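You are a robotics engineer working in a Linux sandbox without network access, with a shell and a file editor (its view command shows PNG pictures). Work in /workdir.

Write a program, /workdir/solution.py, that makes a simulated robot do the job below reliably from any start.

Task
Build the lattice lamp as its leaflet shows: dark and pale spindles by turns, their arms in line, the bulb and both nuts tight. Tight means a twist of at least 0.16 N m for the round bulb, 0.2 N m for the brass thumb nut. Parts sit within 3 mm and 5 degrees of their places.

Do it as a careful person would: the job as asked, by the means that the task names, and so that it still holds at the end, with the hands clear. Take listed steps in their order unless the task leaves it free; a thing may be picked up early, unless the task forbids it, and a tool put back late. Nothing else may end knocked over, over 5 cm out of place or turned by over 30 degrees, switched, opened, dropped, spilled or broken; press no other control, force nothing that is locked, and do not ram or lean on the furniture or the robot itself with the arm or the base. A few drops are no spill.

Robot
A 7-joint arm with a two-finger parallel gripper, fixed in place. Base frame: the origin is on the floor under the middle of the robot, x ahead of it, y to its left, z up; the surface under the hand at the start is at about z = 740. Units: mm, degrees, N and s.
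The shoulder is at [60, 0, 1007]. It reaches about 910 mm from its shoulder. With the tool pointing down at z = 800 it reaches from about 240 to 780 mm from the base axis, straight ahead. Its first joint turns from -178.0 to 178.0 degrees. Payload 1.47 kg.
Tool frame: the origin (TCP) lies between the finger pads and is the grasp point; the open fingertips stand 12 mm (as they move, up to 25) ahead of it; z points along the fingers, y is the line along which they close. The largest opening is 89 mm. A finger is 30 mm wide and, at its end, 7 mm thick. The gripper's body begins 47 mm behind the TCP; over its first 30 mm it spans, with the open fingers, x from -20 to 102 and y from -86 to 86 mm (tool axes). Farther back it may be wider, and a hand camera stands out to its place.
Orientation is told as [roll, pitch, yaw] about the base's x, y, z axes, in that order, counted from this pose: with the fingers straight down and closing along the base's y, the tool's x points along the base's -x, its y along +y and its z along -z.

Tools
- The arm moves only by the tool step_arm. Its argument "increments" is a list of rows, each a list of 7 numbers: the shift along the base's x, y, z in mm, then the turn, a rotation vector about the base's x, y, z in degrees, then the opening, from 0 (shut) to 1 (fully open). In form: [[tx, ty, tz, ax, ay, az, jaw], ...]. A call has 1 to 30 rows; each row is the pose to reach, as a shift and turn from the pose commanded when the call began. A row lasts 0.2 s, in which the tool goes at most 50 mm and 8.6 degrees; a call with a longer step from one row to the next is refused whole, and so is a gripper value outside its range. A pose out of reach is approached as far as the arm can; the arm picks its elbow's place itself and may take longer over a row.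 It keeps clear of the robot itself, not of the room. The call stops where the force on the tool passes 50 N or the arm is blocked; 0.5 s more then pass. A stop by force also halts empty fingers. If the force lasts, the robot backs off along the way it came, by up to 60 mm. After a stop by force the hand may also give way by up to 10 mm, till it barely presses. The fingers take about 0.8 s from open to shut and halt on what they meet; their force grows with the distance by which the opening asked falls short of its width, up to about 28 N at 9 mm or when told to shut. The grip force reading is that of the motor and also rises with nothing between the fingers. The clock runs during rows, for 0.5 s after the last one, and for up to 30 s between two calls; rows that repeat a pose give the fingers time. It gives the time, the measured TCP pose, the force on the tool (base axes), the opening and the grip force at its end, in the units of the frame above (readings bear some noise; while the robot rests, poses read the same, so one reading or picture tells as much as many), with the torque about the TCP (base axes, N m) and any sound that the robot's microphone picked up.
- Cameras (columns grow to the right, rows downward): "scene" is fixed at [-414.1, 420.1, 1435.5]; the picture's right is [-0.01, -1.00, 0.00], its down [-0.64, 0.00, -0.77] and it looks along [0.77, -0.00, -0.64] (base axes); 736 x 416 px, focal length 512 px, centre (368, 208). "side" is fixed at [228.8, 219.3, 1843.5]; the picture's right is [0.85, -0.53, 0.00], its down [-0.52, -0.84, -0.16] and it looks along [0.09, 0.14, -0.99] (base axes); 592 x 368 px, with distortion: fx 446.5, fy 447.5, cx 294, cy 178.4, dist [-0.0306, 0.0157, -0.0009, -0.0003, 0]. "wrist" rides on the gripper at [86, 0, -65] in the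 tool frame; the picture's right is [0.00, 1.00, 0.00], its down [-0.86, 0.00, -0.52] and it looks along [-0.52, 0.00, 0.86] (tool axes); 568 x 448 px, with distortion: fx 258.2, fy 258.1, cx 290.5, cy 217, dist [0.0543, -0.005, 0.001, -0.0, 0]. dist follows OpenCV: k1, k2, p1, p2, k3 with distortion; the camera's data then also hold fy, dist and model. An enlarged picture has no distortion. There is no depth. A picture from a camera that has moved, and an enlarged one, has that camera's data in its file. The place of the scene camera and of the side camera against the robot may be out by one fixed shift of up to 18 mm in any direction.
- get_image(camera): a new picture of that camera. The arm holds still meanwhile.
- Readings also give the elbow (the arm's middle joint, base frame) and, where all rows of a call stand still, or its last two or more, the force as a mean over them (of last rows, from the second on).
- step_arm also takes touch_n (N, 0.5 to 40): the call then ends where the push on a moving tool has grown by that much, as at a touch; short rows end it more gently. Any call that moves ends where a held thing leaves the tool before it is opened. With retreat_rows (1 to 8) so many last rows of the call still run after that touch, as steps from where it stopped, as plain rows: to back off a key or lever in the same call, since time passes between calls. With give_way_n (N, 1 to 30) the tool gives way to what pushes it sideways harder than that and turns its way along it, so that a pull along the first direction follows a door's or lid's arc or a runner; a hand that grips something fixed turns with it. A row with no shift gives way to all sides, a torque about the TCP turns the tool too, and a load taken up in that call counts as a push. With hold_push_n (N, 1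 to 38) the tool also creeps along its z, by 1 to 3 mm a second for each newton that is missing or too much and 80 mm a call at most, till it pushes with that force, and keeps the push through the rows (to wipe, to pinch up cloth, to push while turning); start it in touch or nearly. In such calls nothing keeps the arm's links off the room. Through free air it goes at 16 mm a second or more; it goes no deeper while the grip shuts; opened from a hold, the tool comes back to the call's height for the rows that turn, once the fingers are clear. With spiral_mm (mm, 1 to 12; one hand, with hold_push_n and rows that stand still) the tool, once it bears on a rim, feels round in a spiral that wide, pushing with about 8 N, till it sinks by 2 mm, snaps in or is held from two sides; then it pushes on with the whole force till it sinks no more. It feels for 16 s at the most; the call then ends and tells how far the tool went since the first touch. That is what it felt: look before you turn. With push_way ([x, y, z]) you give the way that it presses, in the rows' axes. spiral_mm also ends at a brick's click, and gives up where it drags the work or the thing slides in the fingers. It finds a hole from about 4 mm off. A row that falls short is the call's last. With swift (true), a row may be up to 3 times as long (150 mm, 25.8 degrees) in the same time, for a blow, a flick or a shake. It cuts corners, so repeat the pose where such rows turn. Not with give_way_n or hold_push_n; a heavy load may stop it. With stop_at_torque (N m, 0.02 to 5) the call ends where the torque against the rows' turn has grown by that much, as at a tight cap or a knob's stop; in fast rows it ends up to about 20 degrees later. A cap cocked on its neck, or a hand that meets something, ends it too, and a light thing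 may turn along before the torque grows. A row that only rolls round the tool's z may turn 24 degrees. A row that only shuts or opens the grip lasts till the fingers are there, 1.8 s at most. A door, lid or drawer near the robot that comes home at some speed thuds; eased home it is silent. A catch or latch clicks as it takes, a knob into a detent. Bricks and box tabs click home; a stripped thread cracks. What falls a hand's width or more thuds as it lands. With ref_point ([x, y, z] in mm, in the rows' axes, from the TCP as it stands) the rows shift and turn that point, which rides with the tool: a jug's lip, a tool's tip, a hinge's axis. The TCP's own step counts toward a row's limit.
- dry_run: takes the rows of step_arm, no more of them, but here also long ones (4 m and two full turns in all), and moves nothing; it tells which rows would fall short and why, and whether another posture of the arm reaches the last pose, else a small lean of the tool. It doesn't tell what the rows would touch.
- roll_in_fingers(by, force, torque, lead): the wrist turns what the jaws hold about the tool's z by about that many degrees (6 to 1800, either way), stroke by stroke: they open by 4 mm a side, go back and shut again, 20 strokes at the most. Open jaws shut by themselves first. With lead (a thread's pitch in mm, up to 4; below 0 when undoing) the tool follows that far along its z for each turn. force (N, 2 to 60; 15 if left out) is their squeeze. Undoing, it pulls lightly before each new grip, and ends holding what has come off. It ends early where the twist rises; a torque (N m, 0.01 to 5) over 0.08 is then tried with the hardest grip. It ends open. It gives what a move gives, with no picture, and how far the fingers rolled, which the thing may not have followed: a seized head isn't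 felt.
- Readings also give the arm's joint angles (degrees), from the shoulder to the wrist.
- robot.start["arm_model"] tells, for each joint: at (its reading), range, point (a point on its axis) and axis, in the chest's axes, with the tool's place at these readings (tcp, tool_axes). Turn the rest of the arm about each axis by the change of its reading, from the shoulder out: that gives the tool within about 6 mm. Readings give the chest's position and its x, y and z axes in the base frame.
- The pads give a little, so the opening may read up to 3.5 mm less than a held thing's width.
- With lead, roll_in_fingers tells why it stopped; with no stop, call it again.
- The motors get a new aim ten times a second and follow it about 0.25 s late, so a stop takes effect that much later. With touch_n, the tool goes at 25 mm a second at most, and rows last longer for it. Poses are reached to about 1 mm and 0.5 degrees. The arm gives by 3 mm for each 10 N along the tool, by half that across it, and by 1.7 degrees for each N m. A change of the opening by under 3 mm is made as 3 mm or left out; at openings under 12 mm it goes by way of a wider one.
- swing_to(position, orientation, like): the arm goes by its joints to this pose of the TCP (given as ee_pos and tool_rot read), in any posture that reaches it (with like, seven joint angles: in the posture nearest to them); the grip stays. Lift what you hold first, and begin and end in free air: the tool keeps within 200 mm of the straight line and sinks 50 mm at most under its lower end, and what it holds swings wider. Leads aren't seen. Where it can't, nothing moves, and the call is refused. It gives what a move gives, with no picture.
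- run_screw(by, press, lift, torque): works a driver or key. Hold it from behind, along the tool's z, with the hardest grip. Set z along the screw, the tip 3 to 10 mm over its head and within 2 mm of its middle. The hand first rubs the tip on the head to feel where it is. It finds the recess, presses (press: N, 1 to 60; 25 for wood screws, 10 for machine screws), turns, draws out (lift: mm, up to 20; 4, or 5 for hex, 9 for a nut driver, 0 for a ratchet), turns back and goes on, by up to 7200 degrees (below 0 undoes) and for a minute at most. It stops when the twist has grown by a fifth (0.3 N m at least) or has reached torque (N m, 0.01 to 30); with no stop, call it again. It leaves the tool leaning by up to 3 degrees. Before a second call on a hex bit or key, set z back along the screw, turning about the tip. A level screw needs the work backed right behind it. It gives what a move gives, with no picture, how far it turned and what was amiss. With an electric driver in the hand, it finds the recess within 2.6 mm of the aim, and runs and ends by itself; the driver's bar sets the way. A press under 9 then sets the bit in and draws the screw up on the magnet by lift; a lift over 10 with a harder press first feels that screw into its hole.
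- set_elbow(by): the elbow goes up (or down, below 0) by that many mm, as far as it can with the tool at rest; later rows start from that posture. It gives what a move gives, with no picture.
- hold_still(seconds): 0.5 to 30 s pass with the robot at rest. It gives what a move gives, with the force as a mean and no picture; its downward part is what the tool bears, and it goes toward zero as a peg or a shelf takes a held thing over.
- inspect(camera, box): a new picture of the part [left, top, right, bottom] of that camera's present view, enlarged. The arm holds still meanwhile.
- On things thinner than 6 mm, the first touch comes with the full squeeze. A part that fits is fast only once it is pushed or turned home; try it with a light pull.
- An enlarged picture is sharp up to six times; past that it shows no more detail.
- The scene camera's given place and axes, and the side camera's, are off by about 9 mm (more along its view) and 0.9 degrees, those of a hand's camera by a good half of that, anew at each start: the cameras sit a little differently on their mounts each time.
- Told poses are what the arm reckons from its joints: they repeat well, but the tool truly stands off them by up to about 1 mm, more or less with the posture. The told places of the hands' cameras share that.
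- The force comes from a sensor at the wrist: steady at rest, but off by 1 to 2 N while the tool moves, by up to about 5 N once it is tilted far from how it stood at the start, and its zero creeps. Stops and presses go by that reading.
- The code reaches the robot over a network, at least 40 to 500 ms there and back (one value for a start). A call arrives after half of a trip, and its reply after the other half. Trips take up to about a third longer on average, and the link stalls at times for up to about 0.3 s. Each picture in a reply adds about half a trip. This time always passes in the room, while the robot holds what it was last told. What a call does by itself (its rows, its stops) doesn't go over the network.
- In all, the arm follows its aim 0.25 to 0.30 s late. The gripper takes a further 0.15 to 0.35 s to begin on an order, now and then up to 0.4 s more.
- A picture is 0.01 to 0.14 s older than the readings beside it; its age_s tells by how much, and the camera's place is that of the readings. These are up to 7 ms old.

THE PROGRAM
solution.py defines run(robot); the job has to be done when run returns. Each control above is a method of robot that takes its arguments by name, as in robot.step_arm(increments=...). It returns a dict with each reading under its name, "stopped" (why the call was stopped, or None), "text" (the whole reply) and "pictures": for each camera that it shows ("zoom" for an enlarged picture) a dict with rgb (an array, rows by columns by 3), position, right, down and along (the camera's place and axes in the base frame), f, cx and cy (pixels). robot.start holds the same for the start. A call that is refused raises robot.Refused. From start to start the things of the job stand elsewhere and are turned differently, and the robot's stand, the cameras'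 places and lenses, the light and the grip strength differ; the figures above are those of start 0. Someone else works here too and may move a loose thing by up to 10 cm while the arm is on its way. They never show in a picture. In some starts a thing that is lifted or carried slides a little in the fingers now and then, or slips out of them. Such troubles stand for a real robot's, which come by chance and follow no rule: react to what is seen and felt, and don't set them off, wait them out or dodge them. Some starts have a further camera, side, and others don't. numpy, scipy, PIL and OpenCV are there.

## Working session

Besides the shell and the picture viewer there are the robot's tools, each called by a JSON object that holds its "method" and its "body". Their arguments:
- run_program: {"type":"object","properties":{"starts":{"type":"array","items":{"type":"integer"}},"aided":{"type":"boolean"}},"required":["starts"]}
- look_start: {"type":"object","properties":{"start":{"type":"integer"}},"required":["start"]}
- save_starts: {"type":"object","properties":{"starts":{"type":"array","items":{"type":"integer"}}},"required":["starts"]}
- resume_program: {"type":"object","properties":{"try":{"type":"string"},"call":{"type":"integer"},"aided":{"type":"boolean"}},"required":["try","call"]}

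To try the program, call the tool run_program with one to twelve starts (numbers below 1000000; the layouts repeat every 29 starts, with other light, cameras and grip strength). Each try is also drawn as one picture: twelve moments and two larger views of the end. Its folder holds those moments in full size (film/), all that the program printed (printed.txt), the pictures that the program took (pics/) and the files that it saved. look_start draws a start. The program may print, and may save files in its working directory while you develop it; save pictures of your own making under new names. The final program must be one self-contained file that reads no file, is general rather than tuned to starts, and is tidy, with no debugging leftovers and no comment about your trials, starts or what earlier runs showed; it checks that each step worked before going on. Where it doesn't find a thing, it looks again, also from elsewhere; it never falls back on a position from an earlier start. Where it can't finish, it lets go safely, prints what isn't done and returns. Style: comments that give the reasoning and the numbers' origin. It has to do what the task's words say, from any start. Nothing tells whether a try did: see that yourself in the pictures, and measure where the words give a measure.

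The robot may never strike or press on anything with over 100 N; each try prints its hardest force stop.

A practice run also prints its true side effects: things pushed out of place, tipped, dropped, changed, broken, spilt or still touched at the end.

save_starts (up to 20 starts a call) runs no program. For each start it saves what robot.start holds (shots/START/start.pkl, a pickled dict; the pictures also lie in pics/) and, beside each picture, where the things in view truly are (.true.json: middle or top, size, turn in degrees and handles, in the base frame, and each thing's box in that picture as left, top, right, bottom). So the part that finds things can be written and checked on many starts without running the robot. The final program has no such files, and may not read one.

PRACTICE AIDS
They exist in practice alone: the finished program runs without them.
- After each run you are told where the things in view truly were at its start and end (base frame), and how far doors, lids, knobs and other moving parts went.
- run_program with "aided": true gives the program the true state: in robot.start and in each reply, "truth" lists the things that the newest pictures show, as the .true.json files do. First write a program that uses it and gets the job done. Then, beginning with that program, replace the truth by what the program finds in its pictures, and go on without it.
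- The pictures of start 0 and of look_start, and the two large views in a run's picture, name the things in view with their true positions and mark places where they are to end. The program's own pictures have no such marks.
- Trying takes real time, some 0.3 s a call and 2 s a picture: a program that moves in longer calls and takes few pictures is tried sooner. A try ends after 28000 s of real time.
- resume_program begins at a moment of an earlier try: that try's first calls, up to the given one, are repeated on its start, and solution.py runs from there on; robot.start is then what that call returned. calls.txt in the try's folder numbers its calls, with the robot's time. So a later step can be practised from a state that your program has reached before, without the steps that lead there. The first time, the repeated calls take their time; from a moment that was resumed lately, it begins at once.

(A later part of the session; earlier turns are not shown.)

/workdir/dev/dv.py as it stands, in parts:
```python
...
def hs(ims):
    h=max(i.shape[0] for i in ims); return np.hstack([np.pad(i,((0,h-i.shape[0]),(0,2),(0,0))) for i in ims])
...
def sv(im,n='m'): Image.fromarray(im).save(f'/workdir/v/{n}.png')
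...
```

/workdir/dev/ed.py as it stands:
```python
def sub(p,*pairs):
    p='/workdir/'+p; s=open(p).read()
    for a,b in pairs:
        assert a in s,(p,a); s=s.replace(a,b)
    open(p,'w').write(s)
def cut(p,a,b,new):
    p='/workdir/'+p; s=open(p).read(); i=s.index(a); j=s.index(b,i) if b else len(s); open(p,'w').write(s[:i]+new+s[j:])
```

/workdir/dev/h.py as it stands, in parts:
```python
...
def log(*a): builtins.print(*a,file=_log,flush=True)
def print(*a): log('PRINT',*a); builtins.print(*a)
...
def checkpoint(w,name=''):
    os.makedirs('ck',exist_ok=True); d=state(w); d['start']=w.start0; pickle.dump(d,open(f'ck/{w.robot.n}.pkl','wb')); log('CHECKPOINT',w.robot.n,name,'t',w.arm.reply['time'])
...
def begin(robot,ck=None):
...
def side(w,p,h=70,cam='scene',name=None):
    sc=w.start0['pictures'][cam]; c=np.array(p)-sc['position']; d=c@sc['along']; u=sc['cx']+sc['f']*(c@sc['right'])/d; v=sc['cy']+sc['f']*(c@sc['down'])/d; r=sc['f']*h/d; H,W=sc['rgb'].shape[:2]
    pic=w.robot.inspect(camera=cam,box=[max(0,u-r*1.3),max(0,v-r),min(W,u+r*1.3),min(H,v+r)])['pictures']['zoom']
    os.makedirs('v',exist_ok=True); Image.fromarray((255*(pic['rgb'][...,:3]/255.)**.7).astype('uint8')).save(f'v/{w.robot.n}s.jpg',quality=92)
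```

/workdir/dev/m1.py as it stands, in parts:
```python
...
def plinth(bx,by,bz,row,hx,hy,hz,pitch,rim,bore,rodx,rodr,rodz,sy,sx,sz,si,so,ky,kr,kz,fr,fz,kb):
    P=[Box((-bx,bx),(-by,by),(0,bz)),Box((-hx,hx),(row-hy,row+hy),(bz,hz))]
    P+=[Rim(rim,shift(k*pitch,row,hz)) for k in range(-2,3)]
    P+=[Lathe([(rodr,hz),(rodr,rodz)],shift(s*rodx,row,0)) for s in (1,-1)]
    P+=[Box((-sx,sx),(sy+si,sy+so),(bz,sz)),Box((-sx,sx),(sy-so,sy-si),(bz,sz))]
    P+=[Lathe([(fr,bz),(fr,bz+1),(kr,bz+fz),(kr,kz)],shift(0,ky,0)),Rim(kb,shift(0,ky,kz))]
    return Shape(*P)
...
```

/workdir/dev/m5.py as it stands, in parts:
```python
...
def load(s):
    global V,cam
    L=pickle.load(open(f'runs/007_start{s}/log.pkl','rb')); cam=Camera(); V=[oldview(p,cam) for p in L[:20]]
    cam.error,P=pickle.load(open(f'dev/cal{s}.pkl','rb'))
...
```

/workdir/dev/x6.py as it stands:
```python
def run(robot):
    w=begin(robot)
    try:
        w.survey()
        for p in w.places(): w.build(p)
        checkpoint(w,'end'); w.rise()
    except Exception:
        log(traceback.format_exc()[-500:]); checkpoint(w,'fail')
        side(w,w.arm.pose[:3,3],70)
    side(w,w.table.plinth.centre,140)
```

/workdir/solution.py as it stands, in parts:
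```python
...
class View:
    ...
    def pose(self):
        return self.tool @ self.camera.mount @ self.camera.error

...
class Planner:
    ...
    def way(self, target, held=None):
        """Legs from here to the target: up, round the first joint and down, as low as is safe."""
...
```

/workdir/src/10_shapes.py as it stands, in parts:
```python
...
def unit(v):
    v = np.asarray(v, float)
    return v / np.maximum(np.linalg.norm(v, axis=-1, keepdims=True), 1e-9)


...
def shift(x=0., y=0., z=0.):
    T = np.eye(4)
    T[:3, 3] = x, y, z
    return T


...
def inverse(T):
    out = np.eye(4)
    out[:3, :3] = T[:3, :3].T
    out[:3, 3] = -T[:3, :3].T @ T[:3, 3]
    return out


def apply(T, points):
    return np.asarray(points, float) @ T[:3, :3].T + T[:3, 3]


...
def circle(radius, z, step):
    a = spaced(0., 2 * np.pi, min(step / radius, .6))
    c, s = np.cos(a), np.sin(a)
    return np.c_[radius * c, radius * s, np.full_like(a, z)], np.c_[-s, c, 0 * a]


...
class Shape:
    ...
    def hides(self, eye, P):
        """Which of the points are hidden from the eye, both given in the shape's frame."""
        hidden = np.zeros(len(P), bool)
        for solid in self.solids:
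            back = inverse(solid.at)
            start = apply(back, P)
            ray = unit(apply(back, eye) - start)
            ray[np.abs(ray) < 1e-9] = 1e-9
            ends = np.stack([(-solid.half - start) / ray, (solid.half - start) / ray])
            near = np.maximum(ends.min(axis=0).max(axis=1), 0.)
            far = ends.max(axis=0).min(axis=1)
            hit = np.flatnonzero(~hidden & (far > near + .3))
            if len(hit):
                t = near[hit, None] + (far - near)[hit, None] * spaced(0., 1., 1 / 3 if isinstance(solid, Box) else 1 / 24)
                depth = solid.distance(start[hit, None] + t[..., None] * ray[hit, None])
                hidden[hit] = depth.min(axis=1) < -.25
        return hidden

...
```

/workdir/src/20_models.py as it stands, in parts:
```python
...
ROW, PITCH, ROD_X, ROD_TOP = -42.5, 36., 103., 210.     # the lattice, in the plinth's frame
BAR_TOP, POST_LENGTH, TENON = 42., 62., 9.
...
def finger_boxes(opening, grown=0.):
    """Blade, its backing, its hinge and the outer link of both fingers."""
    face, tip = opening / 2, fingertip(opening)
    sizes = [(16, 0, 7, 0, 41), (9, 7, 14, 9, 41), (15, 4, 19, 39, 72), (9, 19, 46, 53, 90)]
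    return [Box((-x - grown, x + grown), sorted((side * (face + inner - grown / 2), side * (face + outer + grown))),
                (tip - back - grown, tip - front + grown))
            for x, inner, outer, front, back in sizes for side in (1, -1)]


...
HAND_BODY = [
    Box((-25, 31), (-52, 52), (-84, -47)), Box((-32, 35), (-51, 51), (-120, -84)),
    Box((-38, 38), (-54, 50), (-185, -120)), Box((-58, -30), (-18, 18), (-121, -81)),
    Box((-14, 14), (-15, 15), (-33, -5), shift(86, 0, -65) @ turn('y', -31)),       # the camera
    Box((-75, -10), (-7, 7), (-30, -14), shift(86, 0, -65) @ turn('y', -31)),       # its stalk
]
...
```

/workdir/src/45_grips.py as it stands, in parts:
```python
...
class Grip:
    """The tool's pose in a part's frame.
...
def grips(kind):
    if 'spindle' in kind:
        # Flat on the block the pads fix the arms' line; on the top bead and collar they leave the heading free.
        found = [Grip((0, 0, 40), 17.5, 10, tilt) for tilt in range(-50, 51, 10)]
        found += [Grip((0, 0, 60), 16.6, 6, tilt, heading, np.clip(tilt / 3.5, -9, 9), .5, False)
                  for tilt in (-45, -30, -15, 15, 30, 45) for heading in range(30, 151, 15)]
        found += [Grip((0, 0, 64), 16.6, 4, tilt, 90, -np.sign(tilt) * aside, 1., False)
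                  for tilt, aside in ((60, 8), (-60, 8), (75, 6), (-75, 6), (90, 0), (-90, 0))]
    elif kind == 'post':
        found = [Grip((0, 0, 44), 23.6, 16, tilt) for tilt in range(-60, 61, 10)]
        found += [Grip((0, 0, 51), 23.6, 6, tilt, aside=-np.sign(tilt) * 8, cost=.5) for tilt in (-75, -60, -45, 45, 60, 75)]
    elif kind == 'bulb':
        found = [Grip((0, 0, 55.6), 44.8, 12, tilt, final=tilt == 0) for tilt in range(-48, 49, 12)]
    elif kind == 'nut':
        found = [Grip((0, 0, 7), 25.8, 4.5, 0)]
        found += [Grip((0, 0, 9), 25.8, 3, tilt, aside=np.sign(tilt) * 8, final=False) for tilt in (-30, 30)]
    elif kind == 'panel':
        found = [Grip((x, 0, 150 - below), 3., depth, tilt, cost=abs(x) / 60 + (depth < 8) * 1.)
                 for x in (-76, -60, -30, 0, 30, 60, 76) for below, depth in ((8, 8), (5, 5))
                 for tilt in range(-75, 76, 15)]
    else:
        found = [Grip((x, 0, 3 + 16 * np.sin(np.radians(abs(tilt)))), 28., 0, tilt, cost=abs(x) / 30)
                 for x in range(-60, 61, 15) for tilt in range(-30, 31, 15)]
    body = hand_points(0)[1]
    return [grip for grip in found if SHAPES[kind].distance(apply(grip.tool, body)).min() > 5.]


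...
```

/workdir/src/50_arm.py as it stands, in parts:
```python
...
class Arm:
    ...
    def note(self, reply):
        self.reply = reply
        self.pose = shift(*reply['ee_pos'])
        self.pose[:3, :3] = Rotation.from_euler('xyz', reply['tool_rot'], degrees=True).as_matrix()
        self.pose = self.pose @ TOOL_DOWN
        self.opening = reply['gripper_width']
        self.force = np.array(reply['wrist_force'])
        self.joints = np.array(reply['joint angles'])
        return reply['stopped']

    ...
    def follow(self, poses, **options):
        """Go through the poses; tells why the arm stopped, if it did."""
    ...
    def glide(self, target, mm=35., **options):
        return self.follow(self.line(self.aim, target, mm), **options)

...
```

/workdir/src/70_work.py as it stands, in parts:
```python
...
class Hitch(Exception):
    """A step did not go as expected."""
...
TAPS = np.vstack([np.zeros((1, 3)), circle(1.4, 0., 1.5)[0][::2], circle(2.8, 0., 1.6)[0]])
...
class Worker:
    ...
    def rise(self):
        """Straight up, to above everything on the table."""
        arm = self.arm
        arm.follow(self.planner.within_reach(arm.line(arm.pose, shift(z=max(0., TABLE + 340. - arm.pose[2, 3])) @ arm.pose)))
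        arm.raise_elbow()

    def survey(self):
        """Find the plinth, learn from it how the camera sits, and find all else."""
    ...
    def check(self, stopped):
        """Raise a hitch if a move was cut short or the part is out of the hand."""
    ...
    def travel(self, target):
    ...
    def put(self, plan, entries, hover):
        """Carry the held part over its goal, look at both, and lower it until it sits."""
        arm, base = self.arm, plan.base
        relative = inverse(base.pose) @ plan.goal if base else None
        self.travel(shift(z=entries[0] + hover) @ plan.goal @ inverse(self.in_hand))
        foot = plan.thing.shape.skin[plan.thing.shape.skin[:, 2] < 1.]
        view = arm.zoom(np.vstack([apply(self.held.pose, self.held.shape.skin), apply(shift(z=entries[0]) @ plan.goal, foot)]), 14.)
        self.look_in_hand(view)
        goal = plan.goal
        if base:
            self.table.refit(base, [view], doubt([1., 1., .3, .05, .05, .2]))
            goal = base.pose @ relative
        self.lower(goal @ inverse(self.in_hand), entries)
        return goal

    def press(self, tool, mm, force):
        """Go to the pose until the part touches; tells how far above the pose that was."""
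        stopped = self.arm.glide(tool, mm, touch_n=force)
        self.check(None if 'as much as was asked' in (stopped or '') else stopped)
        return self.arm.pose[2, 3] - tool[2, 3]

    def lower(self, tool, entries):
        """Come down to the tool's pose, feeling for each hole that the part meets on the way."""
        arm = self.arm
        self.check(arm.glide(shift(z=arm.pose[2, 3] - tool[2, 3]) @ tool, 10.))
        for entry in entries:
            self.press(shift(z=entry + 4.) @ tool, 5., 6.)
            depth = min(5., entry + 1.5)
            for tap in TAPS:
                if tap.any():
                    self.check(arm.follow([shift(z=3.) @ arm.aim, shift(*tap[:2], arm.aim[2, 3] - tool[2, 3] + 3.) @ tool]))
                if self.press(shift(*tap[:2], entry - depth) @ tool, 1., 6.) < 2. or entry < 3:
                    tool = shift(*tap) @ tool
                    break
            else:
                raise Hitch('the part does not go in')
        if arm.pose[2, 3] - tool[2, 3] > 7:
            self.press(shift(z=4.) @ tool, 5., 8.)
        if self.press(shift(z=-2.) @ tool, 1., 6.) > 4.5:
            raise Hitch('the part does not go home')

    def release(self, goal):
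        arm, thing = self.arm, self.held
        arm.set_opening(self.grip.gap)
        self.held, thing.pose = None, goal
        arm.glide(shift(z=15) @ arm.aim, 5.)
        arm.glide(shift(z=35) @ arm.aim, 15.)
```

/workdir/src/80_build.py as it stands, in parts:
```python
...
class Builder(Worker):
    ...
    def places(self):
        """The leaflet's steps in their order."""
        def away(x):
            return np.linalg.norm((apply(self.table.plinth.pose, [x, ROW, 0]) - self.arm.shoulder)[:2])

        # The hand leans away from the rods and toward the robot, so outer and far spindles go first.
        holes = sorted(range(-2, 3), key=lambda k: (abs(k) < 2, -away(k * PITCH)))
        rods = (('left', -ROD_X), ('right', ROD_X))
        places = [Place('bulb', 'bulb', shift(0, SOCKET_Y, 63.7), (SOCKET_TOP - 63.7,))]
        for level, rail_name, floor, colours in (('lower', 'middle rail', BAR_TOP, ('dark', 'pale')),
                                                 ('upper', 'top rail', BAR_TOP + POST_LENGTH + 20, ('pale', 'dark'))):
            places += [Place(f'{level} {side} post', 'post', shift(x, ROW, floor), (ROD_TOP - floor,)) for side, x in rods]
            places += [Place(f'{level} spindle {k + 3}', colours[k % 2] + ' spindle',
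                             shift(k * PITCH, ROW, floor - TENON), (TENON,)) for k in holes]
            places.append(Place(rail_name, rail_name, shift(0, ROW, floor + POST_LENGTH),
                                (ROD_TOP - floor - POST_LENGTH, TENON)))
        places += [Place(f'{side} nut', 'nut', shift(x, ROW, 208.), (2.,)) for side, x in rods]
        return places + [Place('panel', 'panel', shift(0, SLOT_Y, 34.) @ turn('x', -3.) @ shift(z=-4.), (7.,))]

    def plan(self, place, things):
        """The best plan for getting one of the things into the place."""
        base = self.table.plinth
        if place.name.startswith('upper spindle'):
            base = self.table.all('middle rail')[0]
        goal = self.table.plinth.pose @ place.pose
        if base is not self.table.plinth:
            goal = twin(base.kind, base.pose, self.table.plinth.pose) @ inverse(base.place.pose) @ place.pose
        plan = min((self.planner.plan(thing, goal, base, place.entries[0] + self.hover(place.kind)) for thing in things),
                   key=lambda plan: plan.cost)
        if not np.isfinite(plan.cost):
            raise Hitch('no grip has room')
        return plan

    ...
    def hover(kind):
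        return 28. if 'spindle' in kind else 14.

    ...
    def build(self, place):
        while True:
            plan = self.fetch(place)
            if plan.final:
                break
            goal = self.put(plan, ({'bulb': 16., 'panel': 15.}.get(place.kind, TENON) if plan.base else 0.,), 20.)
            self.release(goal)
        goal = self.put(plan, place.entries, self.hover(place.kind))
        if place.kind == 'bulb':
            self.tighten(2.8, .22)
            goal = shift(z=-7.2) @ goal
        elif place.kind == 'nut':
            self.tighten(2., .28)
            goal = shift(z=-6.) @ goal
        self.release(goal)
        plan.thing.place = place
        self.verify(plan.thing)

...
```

```bash
cd /workdir
grep -v '^  #\|^  +' runs/015_start0/log.txt | cut -c1-190; tail -22 runs/015_start0/log.txt | grep '^  #' | cut -c1-220
```

```text
recognise 57s missing {} gone []
CHECKPOINT 69 BUILD bulb t 84.0
plan bulb cost 0.0 tilt 0 final True take [652.8, 20.2, 811.9, 180.0, 0.0, -90.0] put [474.3, 416.3, 870.4, 180.0, -0.0, -64.4] 0.0s
look 74 bulb 0.76/224 [0.8, -2.3, 0.5, -0.0, -0.0, 0.0] 
plan bulb cost 0.0 tilt 0 final True take [653.6, 17.9, 812.5, -180.0, -0.0, -90.0] put [474.3, 416.3, 870.4, 180.0, -0.0, -64.4] 0.0s
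take 78 0.79/267 [-0.0, -0.1, 0.4, 0.0, 0.0, -0.0]  w 44.9
in hand 87 0.67/318 0.69/319 [-1.1, 2.2, -0.6, 1.9, 1.0, -0.0]  
refit plinth 0.77/317 [0.2, -0.6, -0.4, -0.0, -0.0, -0.2]
lowered [0.5, -0.7, 1.2] calls 4
    TEXT fingers rolled: 360.0 | strokes: 3
    TEXT fingers rolled: 360.0 | strokes: 3
    TEXT fingers rolled: 308.0 | strokes: 4 | stopped: the twist at the wrist rose to the torque asked for
verify 99 bulb 0.81/228 [3.4, 0.8, 1.4, -0.1, -1.4, 0.0] 
CHECKPOINT 99 BUILD lower left post t 250.1
plan lower left post cost 1.9 tilt 40 final True take [150.3, 358.9, 790.8, 180.0, 40.0, -0.0] put [349.7, 437.3, 832.2, 180.0, 40.0, -34.6] 0.2s
look 105 post 0.94/659 [-0.3, -0.2, -0.3, 0.0, 0.1, 0.0] TRUE [-0.1, 0.3, 0.4] tilt 0 vs 0.1
plan lower left post cost 1.9 tilt 40 final True take [150.0, 358.7, 790.5, -180.0, 40.1, 0.0] put [349.7, 437.3, 832.2, 180.0, 40.0, -34.6] 0.0s
take 109 0.83/374 [-0.2, 0.1, -0.1, 0.0, -0.0, -0.1] TRUE [0.0, 0.3, 50.5] tilt 0 vs 0.0 w 23.6
in hand 117 0.81/402 0.81/402 [-0.0, 0.0, -0.1, -0.1, -0.2, 0.0]  TRUE [-0.2, 0.5, 0.7] tilt 0 vs 0.2
refit plinth 0.91/27 [-0.4, 0.6, 0.1, 0.0, 0.0, -0.0]
lowered [0.3, -0.3, -0.0] calls 6
verify 128 post 0.92/670 [0.5, -0.3, 0.1, 0.1, 0.2, -0.0] TRUE [-0.1, 0.1, 0.4] tilt 0 vs 0.2
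CHECKPOINT 128 BUILD lower right post t 300.5
plan lower right post cost 2.0 tilt 40 final True take [443.1, 602.0, 790.8, -180.0, 40.0, -60.0] put [481.7, 279.9, 832.4, 180.0, 40.0, -49.7] 0.1s
look 134 post 0.94/663 [0.5, -0.3, -0.6, 0.1, 0.0, -0.0] TRUE [0.3, 0.3, 0.6] tilt 0 vs 0.1
plan lower right post cost 2.0 tilt 40 final True take [443.7, 601.7, 790.2, 180.0, 40.1, -60.0] put [480.4, 279.1, 832.4, 180.0, 40.0, -64.7] 0.0s
take 138 0.80/524 [-0.1, 0.0, 0.0, 0.1, 0.1, -0.1] TRUE [-0.7, 1.3, 50.5] tilt 0 vs 0.2 w 22.8
in hand 146 0.68/372 0.82/363 [-0.6, 1.3, -0.1, -0.5, -0.3, 0.0] ACCEPTED TRUE [-0.6, 1.2, 0.3] tilt 0 vs 0.2
refit plinth 0.77/119 [0.4, 0.8, 0.1, -0.0, 0.0, 0.2]
lowered [0.6, 0.4, -0.2] calls 6
verify 157 post 0.89/672 [0.7, -0.1, -0.2, 0.2, -0.1, 0.0] TRUE [0.6, -0.0, 0.6] tilt 0 vs 0.2
CHECKPOINT 157 BUILD lower spindle 1 t 350.3
plan lower spindle 1 cost 2.3 tilt 30 final True take [264.9, 674.7, 803.8, 180.0, 30.0, -45.6] put [369.8, 412.4, 825.6, 180.0, 30.0, -49.4] 0.2s
look 163 dark spindle 0.91/534 [-0.2, 0.8, -0.7, 0.1, 0.0, 0.4] TRUE [0.5, 0.2, 0.9] tilt 0 vs 0.1 yaw 0.1
plan lower spindle 1 cost 2.2 tilt 30 final True take [264.8, 675.5, 803.0, -180.0, 30.1, -45.1] put [369.8, 412.4, 825.6, 180.0, 30.0, -49.4] 0.0s
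take 167 0.00/0 [-0.0, 0.0, -0.0, 0.0, -0.0, -0.0] TRUE [0.6, -0.9, 51.0] tilt 0 vs 0.1 yaw 0.1 w 18.0
in hand 176 0.73/119 0.75/120 [-0.6, 0.8, -0.2, 0.9, 0.7, 0.0]  TRUE [0.1, 0.2, 0.2] tilt 0 vs 0.3 yaw -0.6
refit plinth 0.69/165 [-0.2, -0.1, -0.3, -0.0, -0.0, 0.0]
lowered [0.4, -0.1, -0.0] calls 4
verify 185 dark spindle 0.86/207 [0.6, -0.3, -0.5, -0.1, -0.1, -0.4] TRUE [-0.2, 0.2, 1.2] tilt 0 vs 0.2 yaw -0.3
CHECKPOINT 185 BUILD lower spindle 5 t 397.4
plan lower spindle 5 cost 2.7 tilt 20 final True take [330.9, 608.7, 804.9, -180.0, 20.0, -45.3] put [455.1, 312.6, 826.5, -180.0, 20.0, 130.6] 0.1s
look 191 dark spindle 0.93/521 [0.0, 0.5, -0.8, 0.0, 0.1, 0.2] TRUE [-0.4, 0.2, 1.0] tilt 0 vs 0.1 yaw 0.1
plan lower spindle 5 cost 2.7 tilt 20 final True take [331.0, 609.1, 804.1, 179.9, 20.1, -45.1] put [455.1, 312.6, 826.5, -180.0, 20.0, 130.6] 0.0s
take 195 0.80/576 [-0.1, -0.1, 0.0, -0.0, 0.0, 0.0] TRUE [-0.3, 0.3, 50.0] tilt 0 vs 0.2 yaw 0.1 w 18.0
in hand 206 0.77/188 0.77/188 [0.1, -0.2, -0.1, 0.1, 0.1, 0.0]  TRUE [0.1, 0.5, 0.8] tilt 0 vs 0.3 yaw -0.3
refit plinth 0.74/180 [0.2, -0.4, -0.2, 0.0, 0.0, 0.0]
lowered [0.3, -0.3, 0.0] calls 14
verify 225 dark spindle 0.90/465 [0.1, -0.1, -0.3, -0.1, -0.1, -0.4] TRUE [0.4, -0.2, 1.1] tilt 0 vs 0.2 yaw -0.3
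CHECKPOINT 225 BUILD lower spindle 2 t 461.9
plan lower spindle 2 cost 2.1 tilt 0 final True take [608.7, 182.4, 805.9, -180.0, 0.0, 135.6] put [388.3, 390.2, 827.2, 180.0, -0.0, -49.4] 0.1s
look 232 pale spindle 0.89/471 [0.2, -0.0, -0.5, -0.1, -0.1, -0.3] TRUE [1.1, -0.5, 0.6] tilt 0 vs 0.1 yaw -0.3
plan lower spindle 2 cost 2.1 tilt 0 final True take [608.9, 182.5, 805.4, -180.0, 0.1, 135.3] put [388.3, 390.2, 827.2, 180.0, -0.0, -49.4] 0.0s
take 236 0.89/320 [0.1, -0.1, -0.3, -0.0, 0.0, -0.0] TRUE [-33.0, 33.6, 0.9] tilt 0 vs 0.1 yaw -0.3 w 18.0
in hand 246 0.79/466 0.80/466 [0.1, -0.2, 0.1, -0.1, -0.0, -0.0]  TRUE [0.6, 0.2, 0.7] tilt 0 vs 0.3 yaw 0.1
refit plinth 0.76/193 [0.0, 0.2, -0.2, -0.0, 0.0, 0.1]
lowered [0.3, -0.1, 0.1] calls 4
verify 255 pale spindle 0.85/508 [0.1, -0.5, 0.9, 0.3, 0.3, -0.1] TRUE [-0.6, 1.4, 0.1] tilt 0 vs 0.4 yaw 0.3
CHECKPOINT 255 BUILD lower spindle 3 t 511.6
      ~~~~~~~^^^
  File "solution.py", line 1662, in new
    try: r=old(s,*a,**k); return r
           ~~~^^^^^^^^^^
  File "solution.py", line 1570, in build
    plan = self.fetch(place)
  File "solution.py", line 1550, in fetch
    plan = self.plan(place, self.table.loose(place.kind))
  File "solution.py", line 1662, in new
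    try: r=old(s,*a,**k); return r
           ~~~^^^^^^^^^^
  File "solution.py", line 1540, in plan
    raise Hitch('no grip has room')
<run_path>.Hitch: no grip has room

CHECKPOINT 255 fail t 511.6
  #251 1x[0,0,0,0,0,0,0.3] -> [388.4,390.3,827.1] F[0.2,-0.1,0.7] T[0.03,0,0.03] w28.1  
  #252 3x[0,0,15,0,0,0,0.3] -> [388,390.2,840.5] F[0.1,0,0.7] T[0,0,0.01] w28.1  
  #253 3x[0,0,35,0,0,0,0.3] -> [387.8,390.2,875.4] F[0,-0.1,0.4] T[0.02,-0.03,0.02] w28.1  
```

```bash
cd /workdir && sed -n '/in hand 206/,/verify 225/p' runs/015_start0/log.txt | cut -c1-170; cat dev/e4.py | head -30; ls -la --time-style=full-iso runs/015_start0 | head -20
```

```text
in hand 206 0.77/188 0.77/188 [0.1, -0.2, -0.1, 0.1, 0.1, 0.0]  TRUE [0.1, 0.5, 0.8] tilt 0 vs 0.3 yaw -0.3
refit plinth 0.74/180 [0.2, -0.4, -0.2, 0.0, 0.0, 0.0]
  #207 1x[0.6,-0.3,0,0,-0.3,0.3,0] -> [455.3,312.3,863.2] F[0.3,-0.1,0.1] T[0.03,0.03,0.01] w18.0  
  #208 5x[0,0,-24,0,0,0,0]{'touch_n': 6.0} -> [455.7,312.6,839.5] F[0.2,0.1,0.2] T[0.01,0.02,0.01] w18.0  
  #209 10x[0,0,-9,0,0,0,0]{'touch_n': 6.0} -> [455.6,312.8,833.2] F[-1.3,-1.5,4.4] T[-0.03,0.09,0.02] w18.0 j[26,20,21,117,-36,52,-61] 
  #210 2x[1.3,0.4,3,0,0,-0,0] -> [456.6,312.7,833.9] F[-0.3,-0.1,0.2] T[0.01,0.07,0.02] w18.0  
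  #211 3x[0,0,-3,0,0,0,0]{'touch_n': 6.0} -> [456.6,312.8,834] F[-0.3,0,0.3] T[0.01,0.08,0.02] w18.0  stopped in row 3: TOUCH; the commanded pose now lies on the row's li
  #212 2x[-1.1,0.7,3,0,0.2,-0.2,0] -> [456.2,313.6,837] F[0.2,0.1,0.1] T[0.01,0.01,0.01] w18.0  
  #213 7x[0,0,-6.4,0,0,0,0]{'touch_n': 6.0} -> [456.4,313.4,834.1] F[-0.2,-0.4,0.4] T[0,0.04,0.02] w18.0  stopped in row 7: TOUCH; the commanded pose now lies on the row'
  #214 2x[-2.3,-0.5,3,0.1,0.3,-0.2,0] -> [454.1,312.7,837.1] F[0.3,0,0] T[0.02,0.02,0.01] w18.0  
  #215 7x[0,0,-6.5,0,0,0,0]{'touch_n': 6.0} -> [454.9,312.6,833.2] F[1.9,-0.8,3.5] T[-0.05,-0.03,0.02] w18.0  
  #216 2x[0,-1.5,3,0,0,0,0] -> [453.6,311.9,834.6] F[1.1,0.9,1.1] T[0.05,0.01,0.01] w18.0  
  #217 3x[0,0,-3,0,0,0,0]{'touch_n': 6.0} -> [455.1,312.1,832.9] F[2.2,0.9,3.8] T[0.03,-0.05,0.02] w18.0  
  #218 2x[1.4,-0.6,3,0,0,0,0] -> [454.4,311.1,834.3] F[0.6,1.1,0.4] T[0.07,0.01,0.03] w18.0  
  #219 3x[0,0,-3,0,0,0,0]{'touch_n': 6.0} -> [455.2,312,831.3] F[1.2,2.3,1.1] T[0.12,-0.04,0.04] w18.0  
  #220 7x[0,0,-6,0,0,0,0]{'touch_n': 6.0} -> [455.6,311.9,826.6] F[0.2,2.1,3.5] T[0.1,0,0.03] w18.0  
lowered [0.3, -0.3, 0.0] calls 14
  #221 1x[0,0,0,0,0,0,0.3] -> [455.6,311.9,826.6] F[0.2,-0.1,0.4] T[0.05,0.02,0.03] w28.1  
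  #222 3x[0,0,15,0,0,0,0.3] -> [454.8,310.7,839.8] F[0.2,-0.2,0] T[0.04,0.03,0.02] w28.1  
  #223 3x[0,0,35,0,0,0,0.3] -> [454.8,311.4,875.2] F[0.2,0,0.3] T[0.02,0.04,0.02] w28.1  
verify 225 dark spindle 0.90/465 [0.1, -0.1, -0.3, -0.1, -0.1, -0.4] TRUE [0.4, -0.2, 1.1] tilt 0 vs 0.2 yaw -0.3
import pickle, time
SHAPES={}
def run(robot):
    a = Arm(robot); log=[]; out=open('out.txt','w')
    def P(*x): print(*x,file=out,flush=True)
    def shot(name, box=None, cam='wrist'):
        r = robot.get_image(camera=cam) if box is None else robot.inspect(camera=cam, box=box)
        pic = dict(list(r['pictures'].values())[0]); pic.update(name=name, p=a.pose[:3,3].copy(), R=a.pose[:3,:3].copy(), q=a.joints.copy(), width=a.opening); log.append(pic)
    def go(T):
        s=a.follow(a.arc(a.pose,T)); P(s, np.round(T[:3,3]), np.round(a.pose[:3,3]-T[:3,3],1), a.joints, np.round(a.posture(T)[2:],1))
    sc=robot.start['pictures']['scene']; eye=np.array(sc['position'])
    a.glide(shift(z=max(0,1080-a.pose[2,3]))@a.pose)
    az=bearing(eye+np.array(sc['along'])*800-a.shoulder)
    p=(shift(*a.shoulder[:2])@turn('z',az)@shift(380,0,1010))[:3,3]
    ray=unit(p+[0,0,60]-eye); z=unit(-UP+ray*(ray@UP)); 
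    for name,y in (('y',ray),('x',np.cross(z,ray)),('-x',-np.cross(z,ray))):
        T=shift(*p); T[:3,:3]=np.c_[np.cross(y,z),y,z]; go(T)
        for w in ((89,) if name=='y' else (89,18)):
            a.set_opening(w)
            c=apply(a.pose,[20 if name=='y' else 0,0,-70])-eye; d=c@sc['along']; u=sc['cx']+sc['f']*(c@sc['right'])/d; v=sc['cy']+sc['f']*(c@sc['down'])/d; h=sc['f']*135/d
            H,W=sc['rgb'].shape[:2]
            shot(f'{name}{w}',[max(0,u-h*1.3),max(0,v-h),min(W,u+h*1.3),min(H,v+h)],'scene')
    pickle.dump(log,open('log.pkl','wb'))
    T=hand_pose(p+[0,0,70],az+40); go(T)
    for by in (100,100):
        t0=time.time(); r=robot.set_elbow(by=by); a.note(r); P('elbow',r['text'],time.time()-t0)
    far=hand_pose((shift(*a.shoulder[:2])@turn('z',az)@shift(800,0,1080))[:3,3],az+40)
    P(robot.dry_run(increments=a.rows([shift(z=10)@a.pose,far,shift(z=10)@a.pose],a.pose)))
    P(robot.dry_run(increments=a.rows([shift(z=10)@a.pose],a.pose)))
    P(robot.dry_run(increments=a.rows([a.pose@turn('z',k) for k in (90,170,-110,-20)],a.pose)))
total 1700
drwxr-xr-x  6 agent agent    4096 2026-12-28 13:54:10.126177430 +0000 .
drwxr-xr-x 27 agent agent    4096 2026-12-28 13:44:57.542154123 +0000 ..
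-rw-r--r--  1 agent agent    5333 1970-01-01 00:00:00.000000000 +0000 calls.txt
drwxr-xr-x  2 agent agent    4096 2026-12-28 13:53:46.559588202 +0000 ck
drwxr-xr-x  2 agent agent    4096 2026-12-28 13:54:10.098177429 +0000 film
-rw-r--r--  1 agent agent 1586297 1970-01-01 00:00:00.000000000 +0000 film.png
-rw-r--r--  1 agent agent   24084 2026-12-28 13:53:46.618726764 +0000 log.txt
drwxr-xr-x  2 agent agent    4096 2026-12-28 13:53:48.210370563 +0000 pics
-rw-r--r--  1 agent agent       0 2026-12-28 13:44:57.850154136 +0000 printed.txt
-rw-r--r--  1 agent agent   88330 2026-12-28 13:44:57.548663694 +0000 solution.py
drwxr-xr-x  2 agent agent    4096 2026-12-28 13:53:48.226176507 +0000 v
```

```bash
cd /workdir/dev && cat > m16.py <<'E'
from dv import *
for r in sorted(glob.glob('/workdir/runs/00[89]*/log.pkl')+glob.glob('/workdir/runs/006*/log.pkl')):
    L=pickle.load(open(r,'rb')); print(r,[p.get('name') for p in L][-8:])
L=pickle.load(open('/workdir/runs/008_start0/log.pkl','rb')); ims=[]
for p in L:
    if p['name'] in ('x18','x89'):
        T=np.eye(4); T[:3,:3]=p['R']; T[:3,3]=p['p']; s=5
        ys=np.arange(-95,95,1/s); zs=np.arange(-125,35,1/s)
        X=apply(T,np.stack([0*ys[None]+0*zs[:,None],ys[None]+0*zs[:,None],zs[:,None]+0*ys[None]],-1))-p['position']
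        d=X@p['along']; uv=np.stack([p['cx']-.5+p['f']*(X@p['right'])/d,p['cy']-.5+p['f']*(X@p['down'])/d],-1)
        im=cv2.remap((255*(p['rgb'][...,:3]/255.)**.55).astype('uint8'),uv.astype(np.float32),None,cv2.INTER_CUBIC)
        for y in range(-90,91,10):
            for z in range(-120,31,10): cv2.circle(im,(int((y+95)*s),int((z+125)*s)),2 if y%50==0 or z%50==0 else 1,(255,0,0),-1)
        for b in finger_boxes(p['width'])+HAND_BODY[:2]:
            c=b.at[:3,3]; cv2.rectangle(im,(int((c[1]-b.half[1]+95)*s),int((c[2]-b.half[2]+125)*s)),(int((c[1]+b.half[1]+95)*s),int((c[2]+b.half[2]+125)*s)),(0,255,255),1)
        ims.append(im if p['name']=='x89' else im[:,100:-100])
sv(hs(ims))
E
python3 m16.py
```

```text
/workdir/runs/006_start0/log.pkl ['pspin_-130_50', 'pspin_-40_50', 'bulb_0_0', 'bulb_-110_55', 'bulb_-40_50', 'panel_45_0', 'panel_-120_45', 'panel_-45_30']
/workdir/runs/008_start0/log.pkl ['y89', 'x89', 'x18', '-x89', '-x18']
/workdir/runs/008_start6/log.pkl ['y89', 'x89', 'x18', '-x89', '-x18']
```

View /workdir/v/m.png

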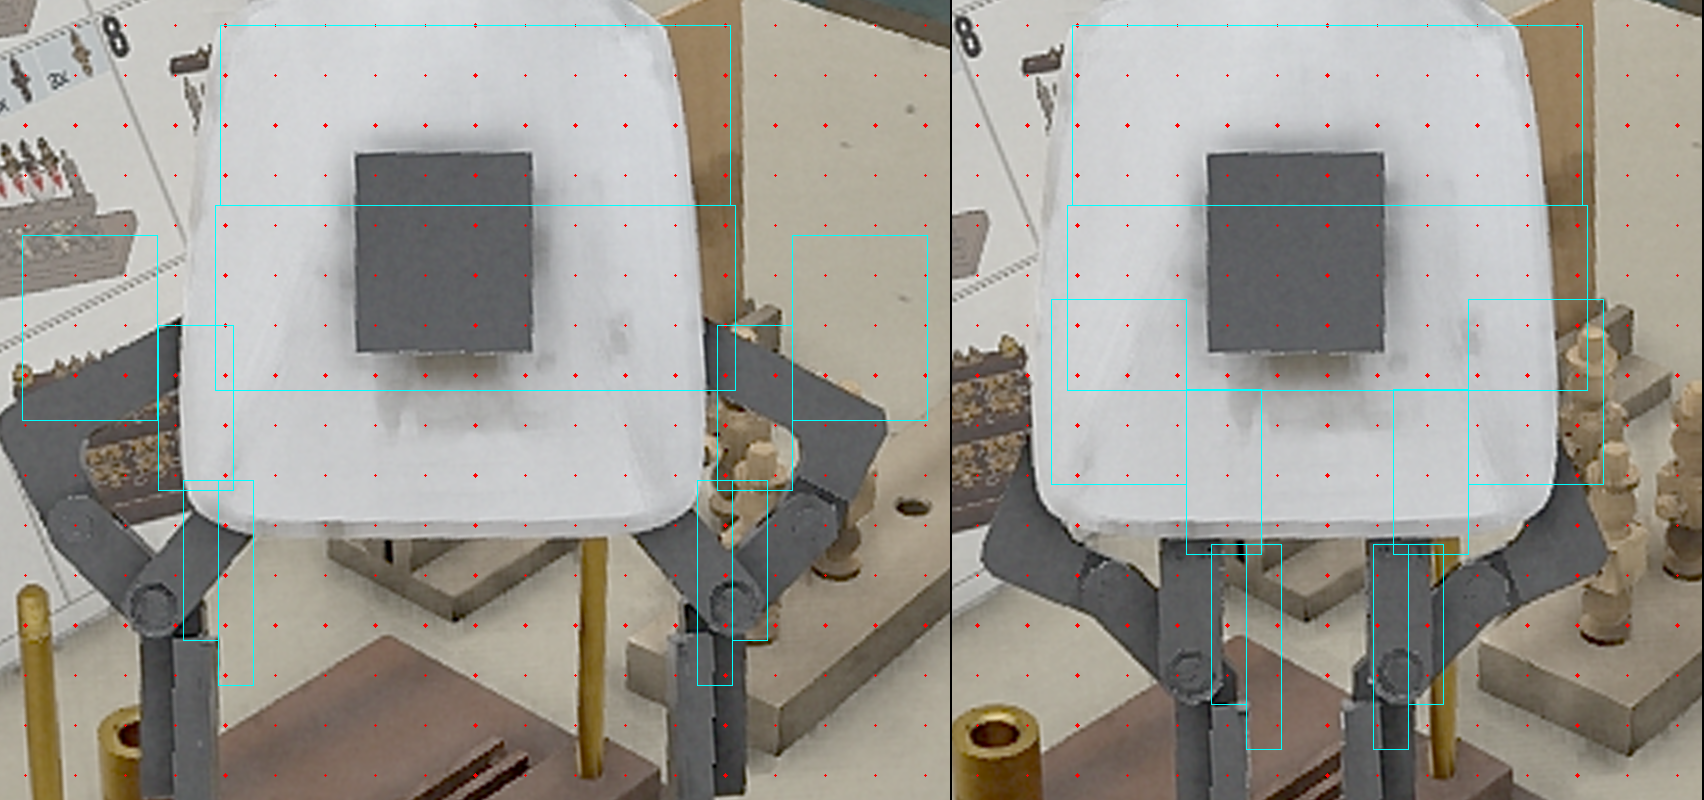

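```bash
cd /workdir/dev && python3 - <<'E'
from ed import *
sub('src/20_models.py',
 ('''    """Blade, its backing, its hinge and the outer link of both fingers."""''','''    """Blade, its backing, its hinge and the slanting outer link of both fingers."""'''),
 ("(15, 4, 19, 39, 72), (9, 19, 46, 53, 90)]","(15, 4, 19, 39, 72), (9, 19, 28, 46, 75),\n             (9, 28, 39, 53, 85), (9, 39, 44, 57 + opening / 9, 90), (9, 44, 56 - opening / 8, 58 + opening / 4, 90)]"))
sub('src/10_shapes.py',
 ("            far = ends.max(axis=0).min(axis=1)\n","            far = np.minimum(ends.max(axis=0).min(axis=1), np.linalg.norm(eye - P, axis=1))\n"))
sub('src/45_grips.py',
 ("        found = [Grip((0, 0, 40), 17.5, 10, tilt) for tilt in range(-50, 51, 10)]\n",
  "        found = [Grip((0, 0, 40), 17.5, 10, tilt) for tilt in range(-50, 51, 10)]\n        found += [Grip((0, 0, 40), 17.5, 4, tilt, cost=.4) for tilt in range(-20, 21, 10)]\n"))
cut('src/70_work.py',"    def lower(","    def release(",'''    def enter(self, tool, entry):
        """Bring the part 4.5 mm into a hole that it meets so far above the tool's pose; gives that pose, corrected.

        The arm gives 3 mm for 10 N, so a part that misses bears on the rim with 15 N at most."""
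        arm = self.arm
        self.press(shift(z=entry + 4.) @ tool, 5., 6.)
        force, torque = arm.force, arm.torque
        for tap in TAPS:
            if tap.any():
                self.check(arm.follow([shift(z=entry + 3.) @ aimed, shift(*tap[:2], entry + 3.) @ tool]))
            aimed = shift(*tap) @ tool
            for _ in range(4):
                above = self.press(shift(z=entry - 4.5) @ aimed, 1.5, 14.)
                push = arm.force - force
                if self.held.shape.radius > 100 and abs((arm.torque - torque) @ tool[:3, 1]) > .15:
                    raise Hitch('one end of the part is caught')
                if above < 1.4 and push[2] < 3.5:
                    return aimed
                if np.linalg.norm(push[:2]) < 1.:
                    break
                aimed = shift(*.8 * unit(push[:2])) @ aimed       # the chamfer pushes toward the hole's middle
        raise Hitch('the part does not go in')

    def lower(self, tool, entries):
        """Come down to the tool's pose, through each hole that the part meets on the way."""
        arm = self.arm
        self.check(arm.glide(shift(z=arm.pose[2, 3] - tool[2, 3]) @ tool, 10.))
        for entry in entries:
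            tool = self.enter(tool, entry)
        if arm.pose[2, 3] - tool[2, 3] > 7:
            self.press(shift(z=4.) @ tool, 5., 8.)
        if self.press(shift(z=-2.) @ tool, 1.5, 9.) > 4.5:
            raise Hitch('the part does not go home')

''')
sub('src/50_arm.py',("        self.force = np.array(reply['wrist_force'])\n","        self.force, self.torque = np.array(reply['wrist_force']), np.array(reply['ft_torque'])\n"))
sub('src/70_work.py',("self.travel(shift(z=entries[0] + hover) @ plan.goal @ inverse(self.in_hand))","entry = max(entries, default=0.)\n        self.travel(shift(z=entry + hover) @ plan.goal @ inverse(self.in_hand))"),
 ("apply(shift(z=entries[0]) @ plan.goal, foot)","apply(shift(z=entry) @ plan.goal, foot)"))
sub('src/80_build.py',("shift(x, ROW, 208.), (2.,))","shift(x, ROW, 208.), ())"),
 ("place.entries[0] + self.hover(place.kind)","max(place.entries, default=0.) + self.hover(place.kind)"),
 ("({'bulb': 16., 'panel': 15.}.get(place.kind, TENON) if plan.base else 0.,)","({'bulb': 16., 'panel': 15.}.get(place.kind, TENON),) if plan.base else ()"))
E
cat > x6.py <<'E'
CK=None
def run(robot):
    w=begin(robot,CK)
    try:
        if not CK: w.survey()
        done=[t.place.name for t in w.table.things if t.place]
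        for p in w.places():
            if p.name not in done: w.build(p)
        checkpoint(w,'end'); w.rise()
    except Exception as e:
        log('FAIL',repr(e),[f'{f.name}:{f.lineno}' for f in traceback.extract_tb(e.__traceback__) if f.name!='new']); checkpoint(w,'fail')
        side(w,w.arm.pose[:3,3],70)
    side(w,w.table.plinth.centre,140)
E
cd ..; cat > build.sh <<'E'
# build.sh [dev script] [run checkpoint]
cd /workdir; if [ -z "$1" ]; then cat src/*.py > solution.py; else cat src/*.py dev/h.py dev/$1.py > solution.py; fi
if [ -n "$2" ]; then sed -i "s/^CK=None/CK=('$2',$3)/" solution.py; fi
python3 -m pyflakes solution.py 2>/dev/null | head
E
cat > dg.sh <<'E'
# digest of a run's log
grep -v '^  #\|^  +' /workdir/runs/$1/log.txt | cut -c1-${2:-170}
E
bash build.sh x6 015_start0 255
```

```text
(no output)
```

{"method": "resume_program", "body": {"try": "runs/015_start0", "call": 255, "aided": true}}

```text
start 0: the program ran to its end; ended at 1211 s after 427 calls; force stops 0; side effects: lat panel is still touched; picture: runs/016_start0/film.png
truly, at the start (base frame, mm): weighted lamp plinth middle [444.0, 391.0, 845.0], turned -49.0 degrees; dark spindle middle [317.0, 771.0, 780.0], turned 69.0 degrees; dark spindle middle [260.0, 681.0, 791.0], turned -45.0 degrees; dark spindle middle [363.0, 713.0, 780.0], turned -96.0 degrees; dark spindle middle [327.0, 613.0, 791.0], turned -45.0 degrees; dark spindle middle [398.0, 639.0, 780.0], turned 14.0 degrees; pale spindle middle [576.0, 216.0, 791.0], turned -45.0 degrees; pale spindle middle [610.0, 182.0, 791.0], turned -45.0 degrees; pale spindle middle [666.0, 206.0, 780.0], turned -49.0 degrees; pale spindle middle [592.0, 100.0, 780.0], turned 140.0 degrees; pale spindle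 middle [711.0, 81.0, 791.0], turned -45.0 degrees; bored post middle [144.0, 359.0, 771.0], turned -154.0 degrees; bored post middle [129.0, 692.0, 751.0], turned -34.0 degrees; bored post middle [441.0, 607.0, 771.0], turned 114.0 degrees; bored post middle [220.0, 797.0, 771.0], turned 28.0 degrees; middle rail middle [102.0, 536.0, 750.0], turned 136.0 degrees
truly, at the end (base frame, mm): weighted lamp plinth middle [444.0, 391.0, 845.0], turned -49.0 degrees; dark spindle middle [435.0, 337.0, 895.0], turned -49.0 degrees; dark spindle middle [365.0, 418.0, 813.0], turned -50.0 degrees; dark spindle middle [389.0, 391.0, 895.0], turned -49.0 degrees; dark spindle middle [459.0, 309.0, 813.0], turned 130.0 degrees; dark spindle middle [412.0, 364.0, 813.0], turned -49.0 degrees; pale spindle middle [435.0, 336.0, 813.0], turned 131.0 degrees; pale spindle middle [388.0, 391.0, 813.0], turned 131.0 degrees; pale spindle middle [412.0, 364.0, 895.0], turned -49.0 degrees; pale spindle middle [459.0, 309.0, 895.0], turned 130.0 degrees; pale spindle middle [365.0, 419.0, 895.0], turned -50.0 degrees; bored post middle [345.0, 441.0, 813.0], turned 172.0 degrees; bored post middle [479.0, 285.0, 895.0], turned -67.0 degrees; bored post middle [480.0, 285.0, 813.0], turned 116.0 degrees; bored post middle [345.0, 442.0, 895.0], turned 43.0 degrees; middle rail middle [412.0, 364.0, 854.0], turned 131.0 degrees
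```

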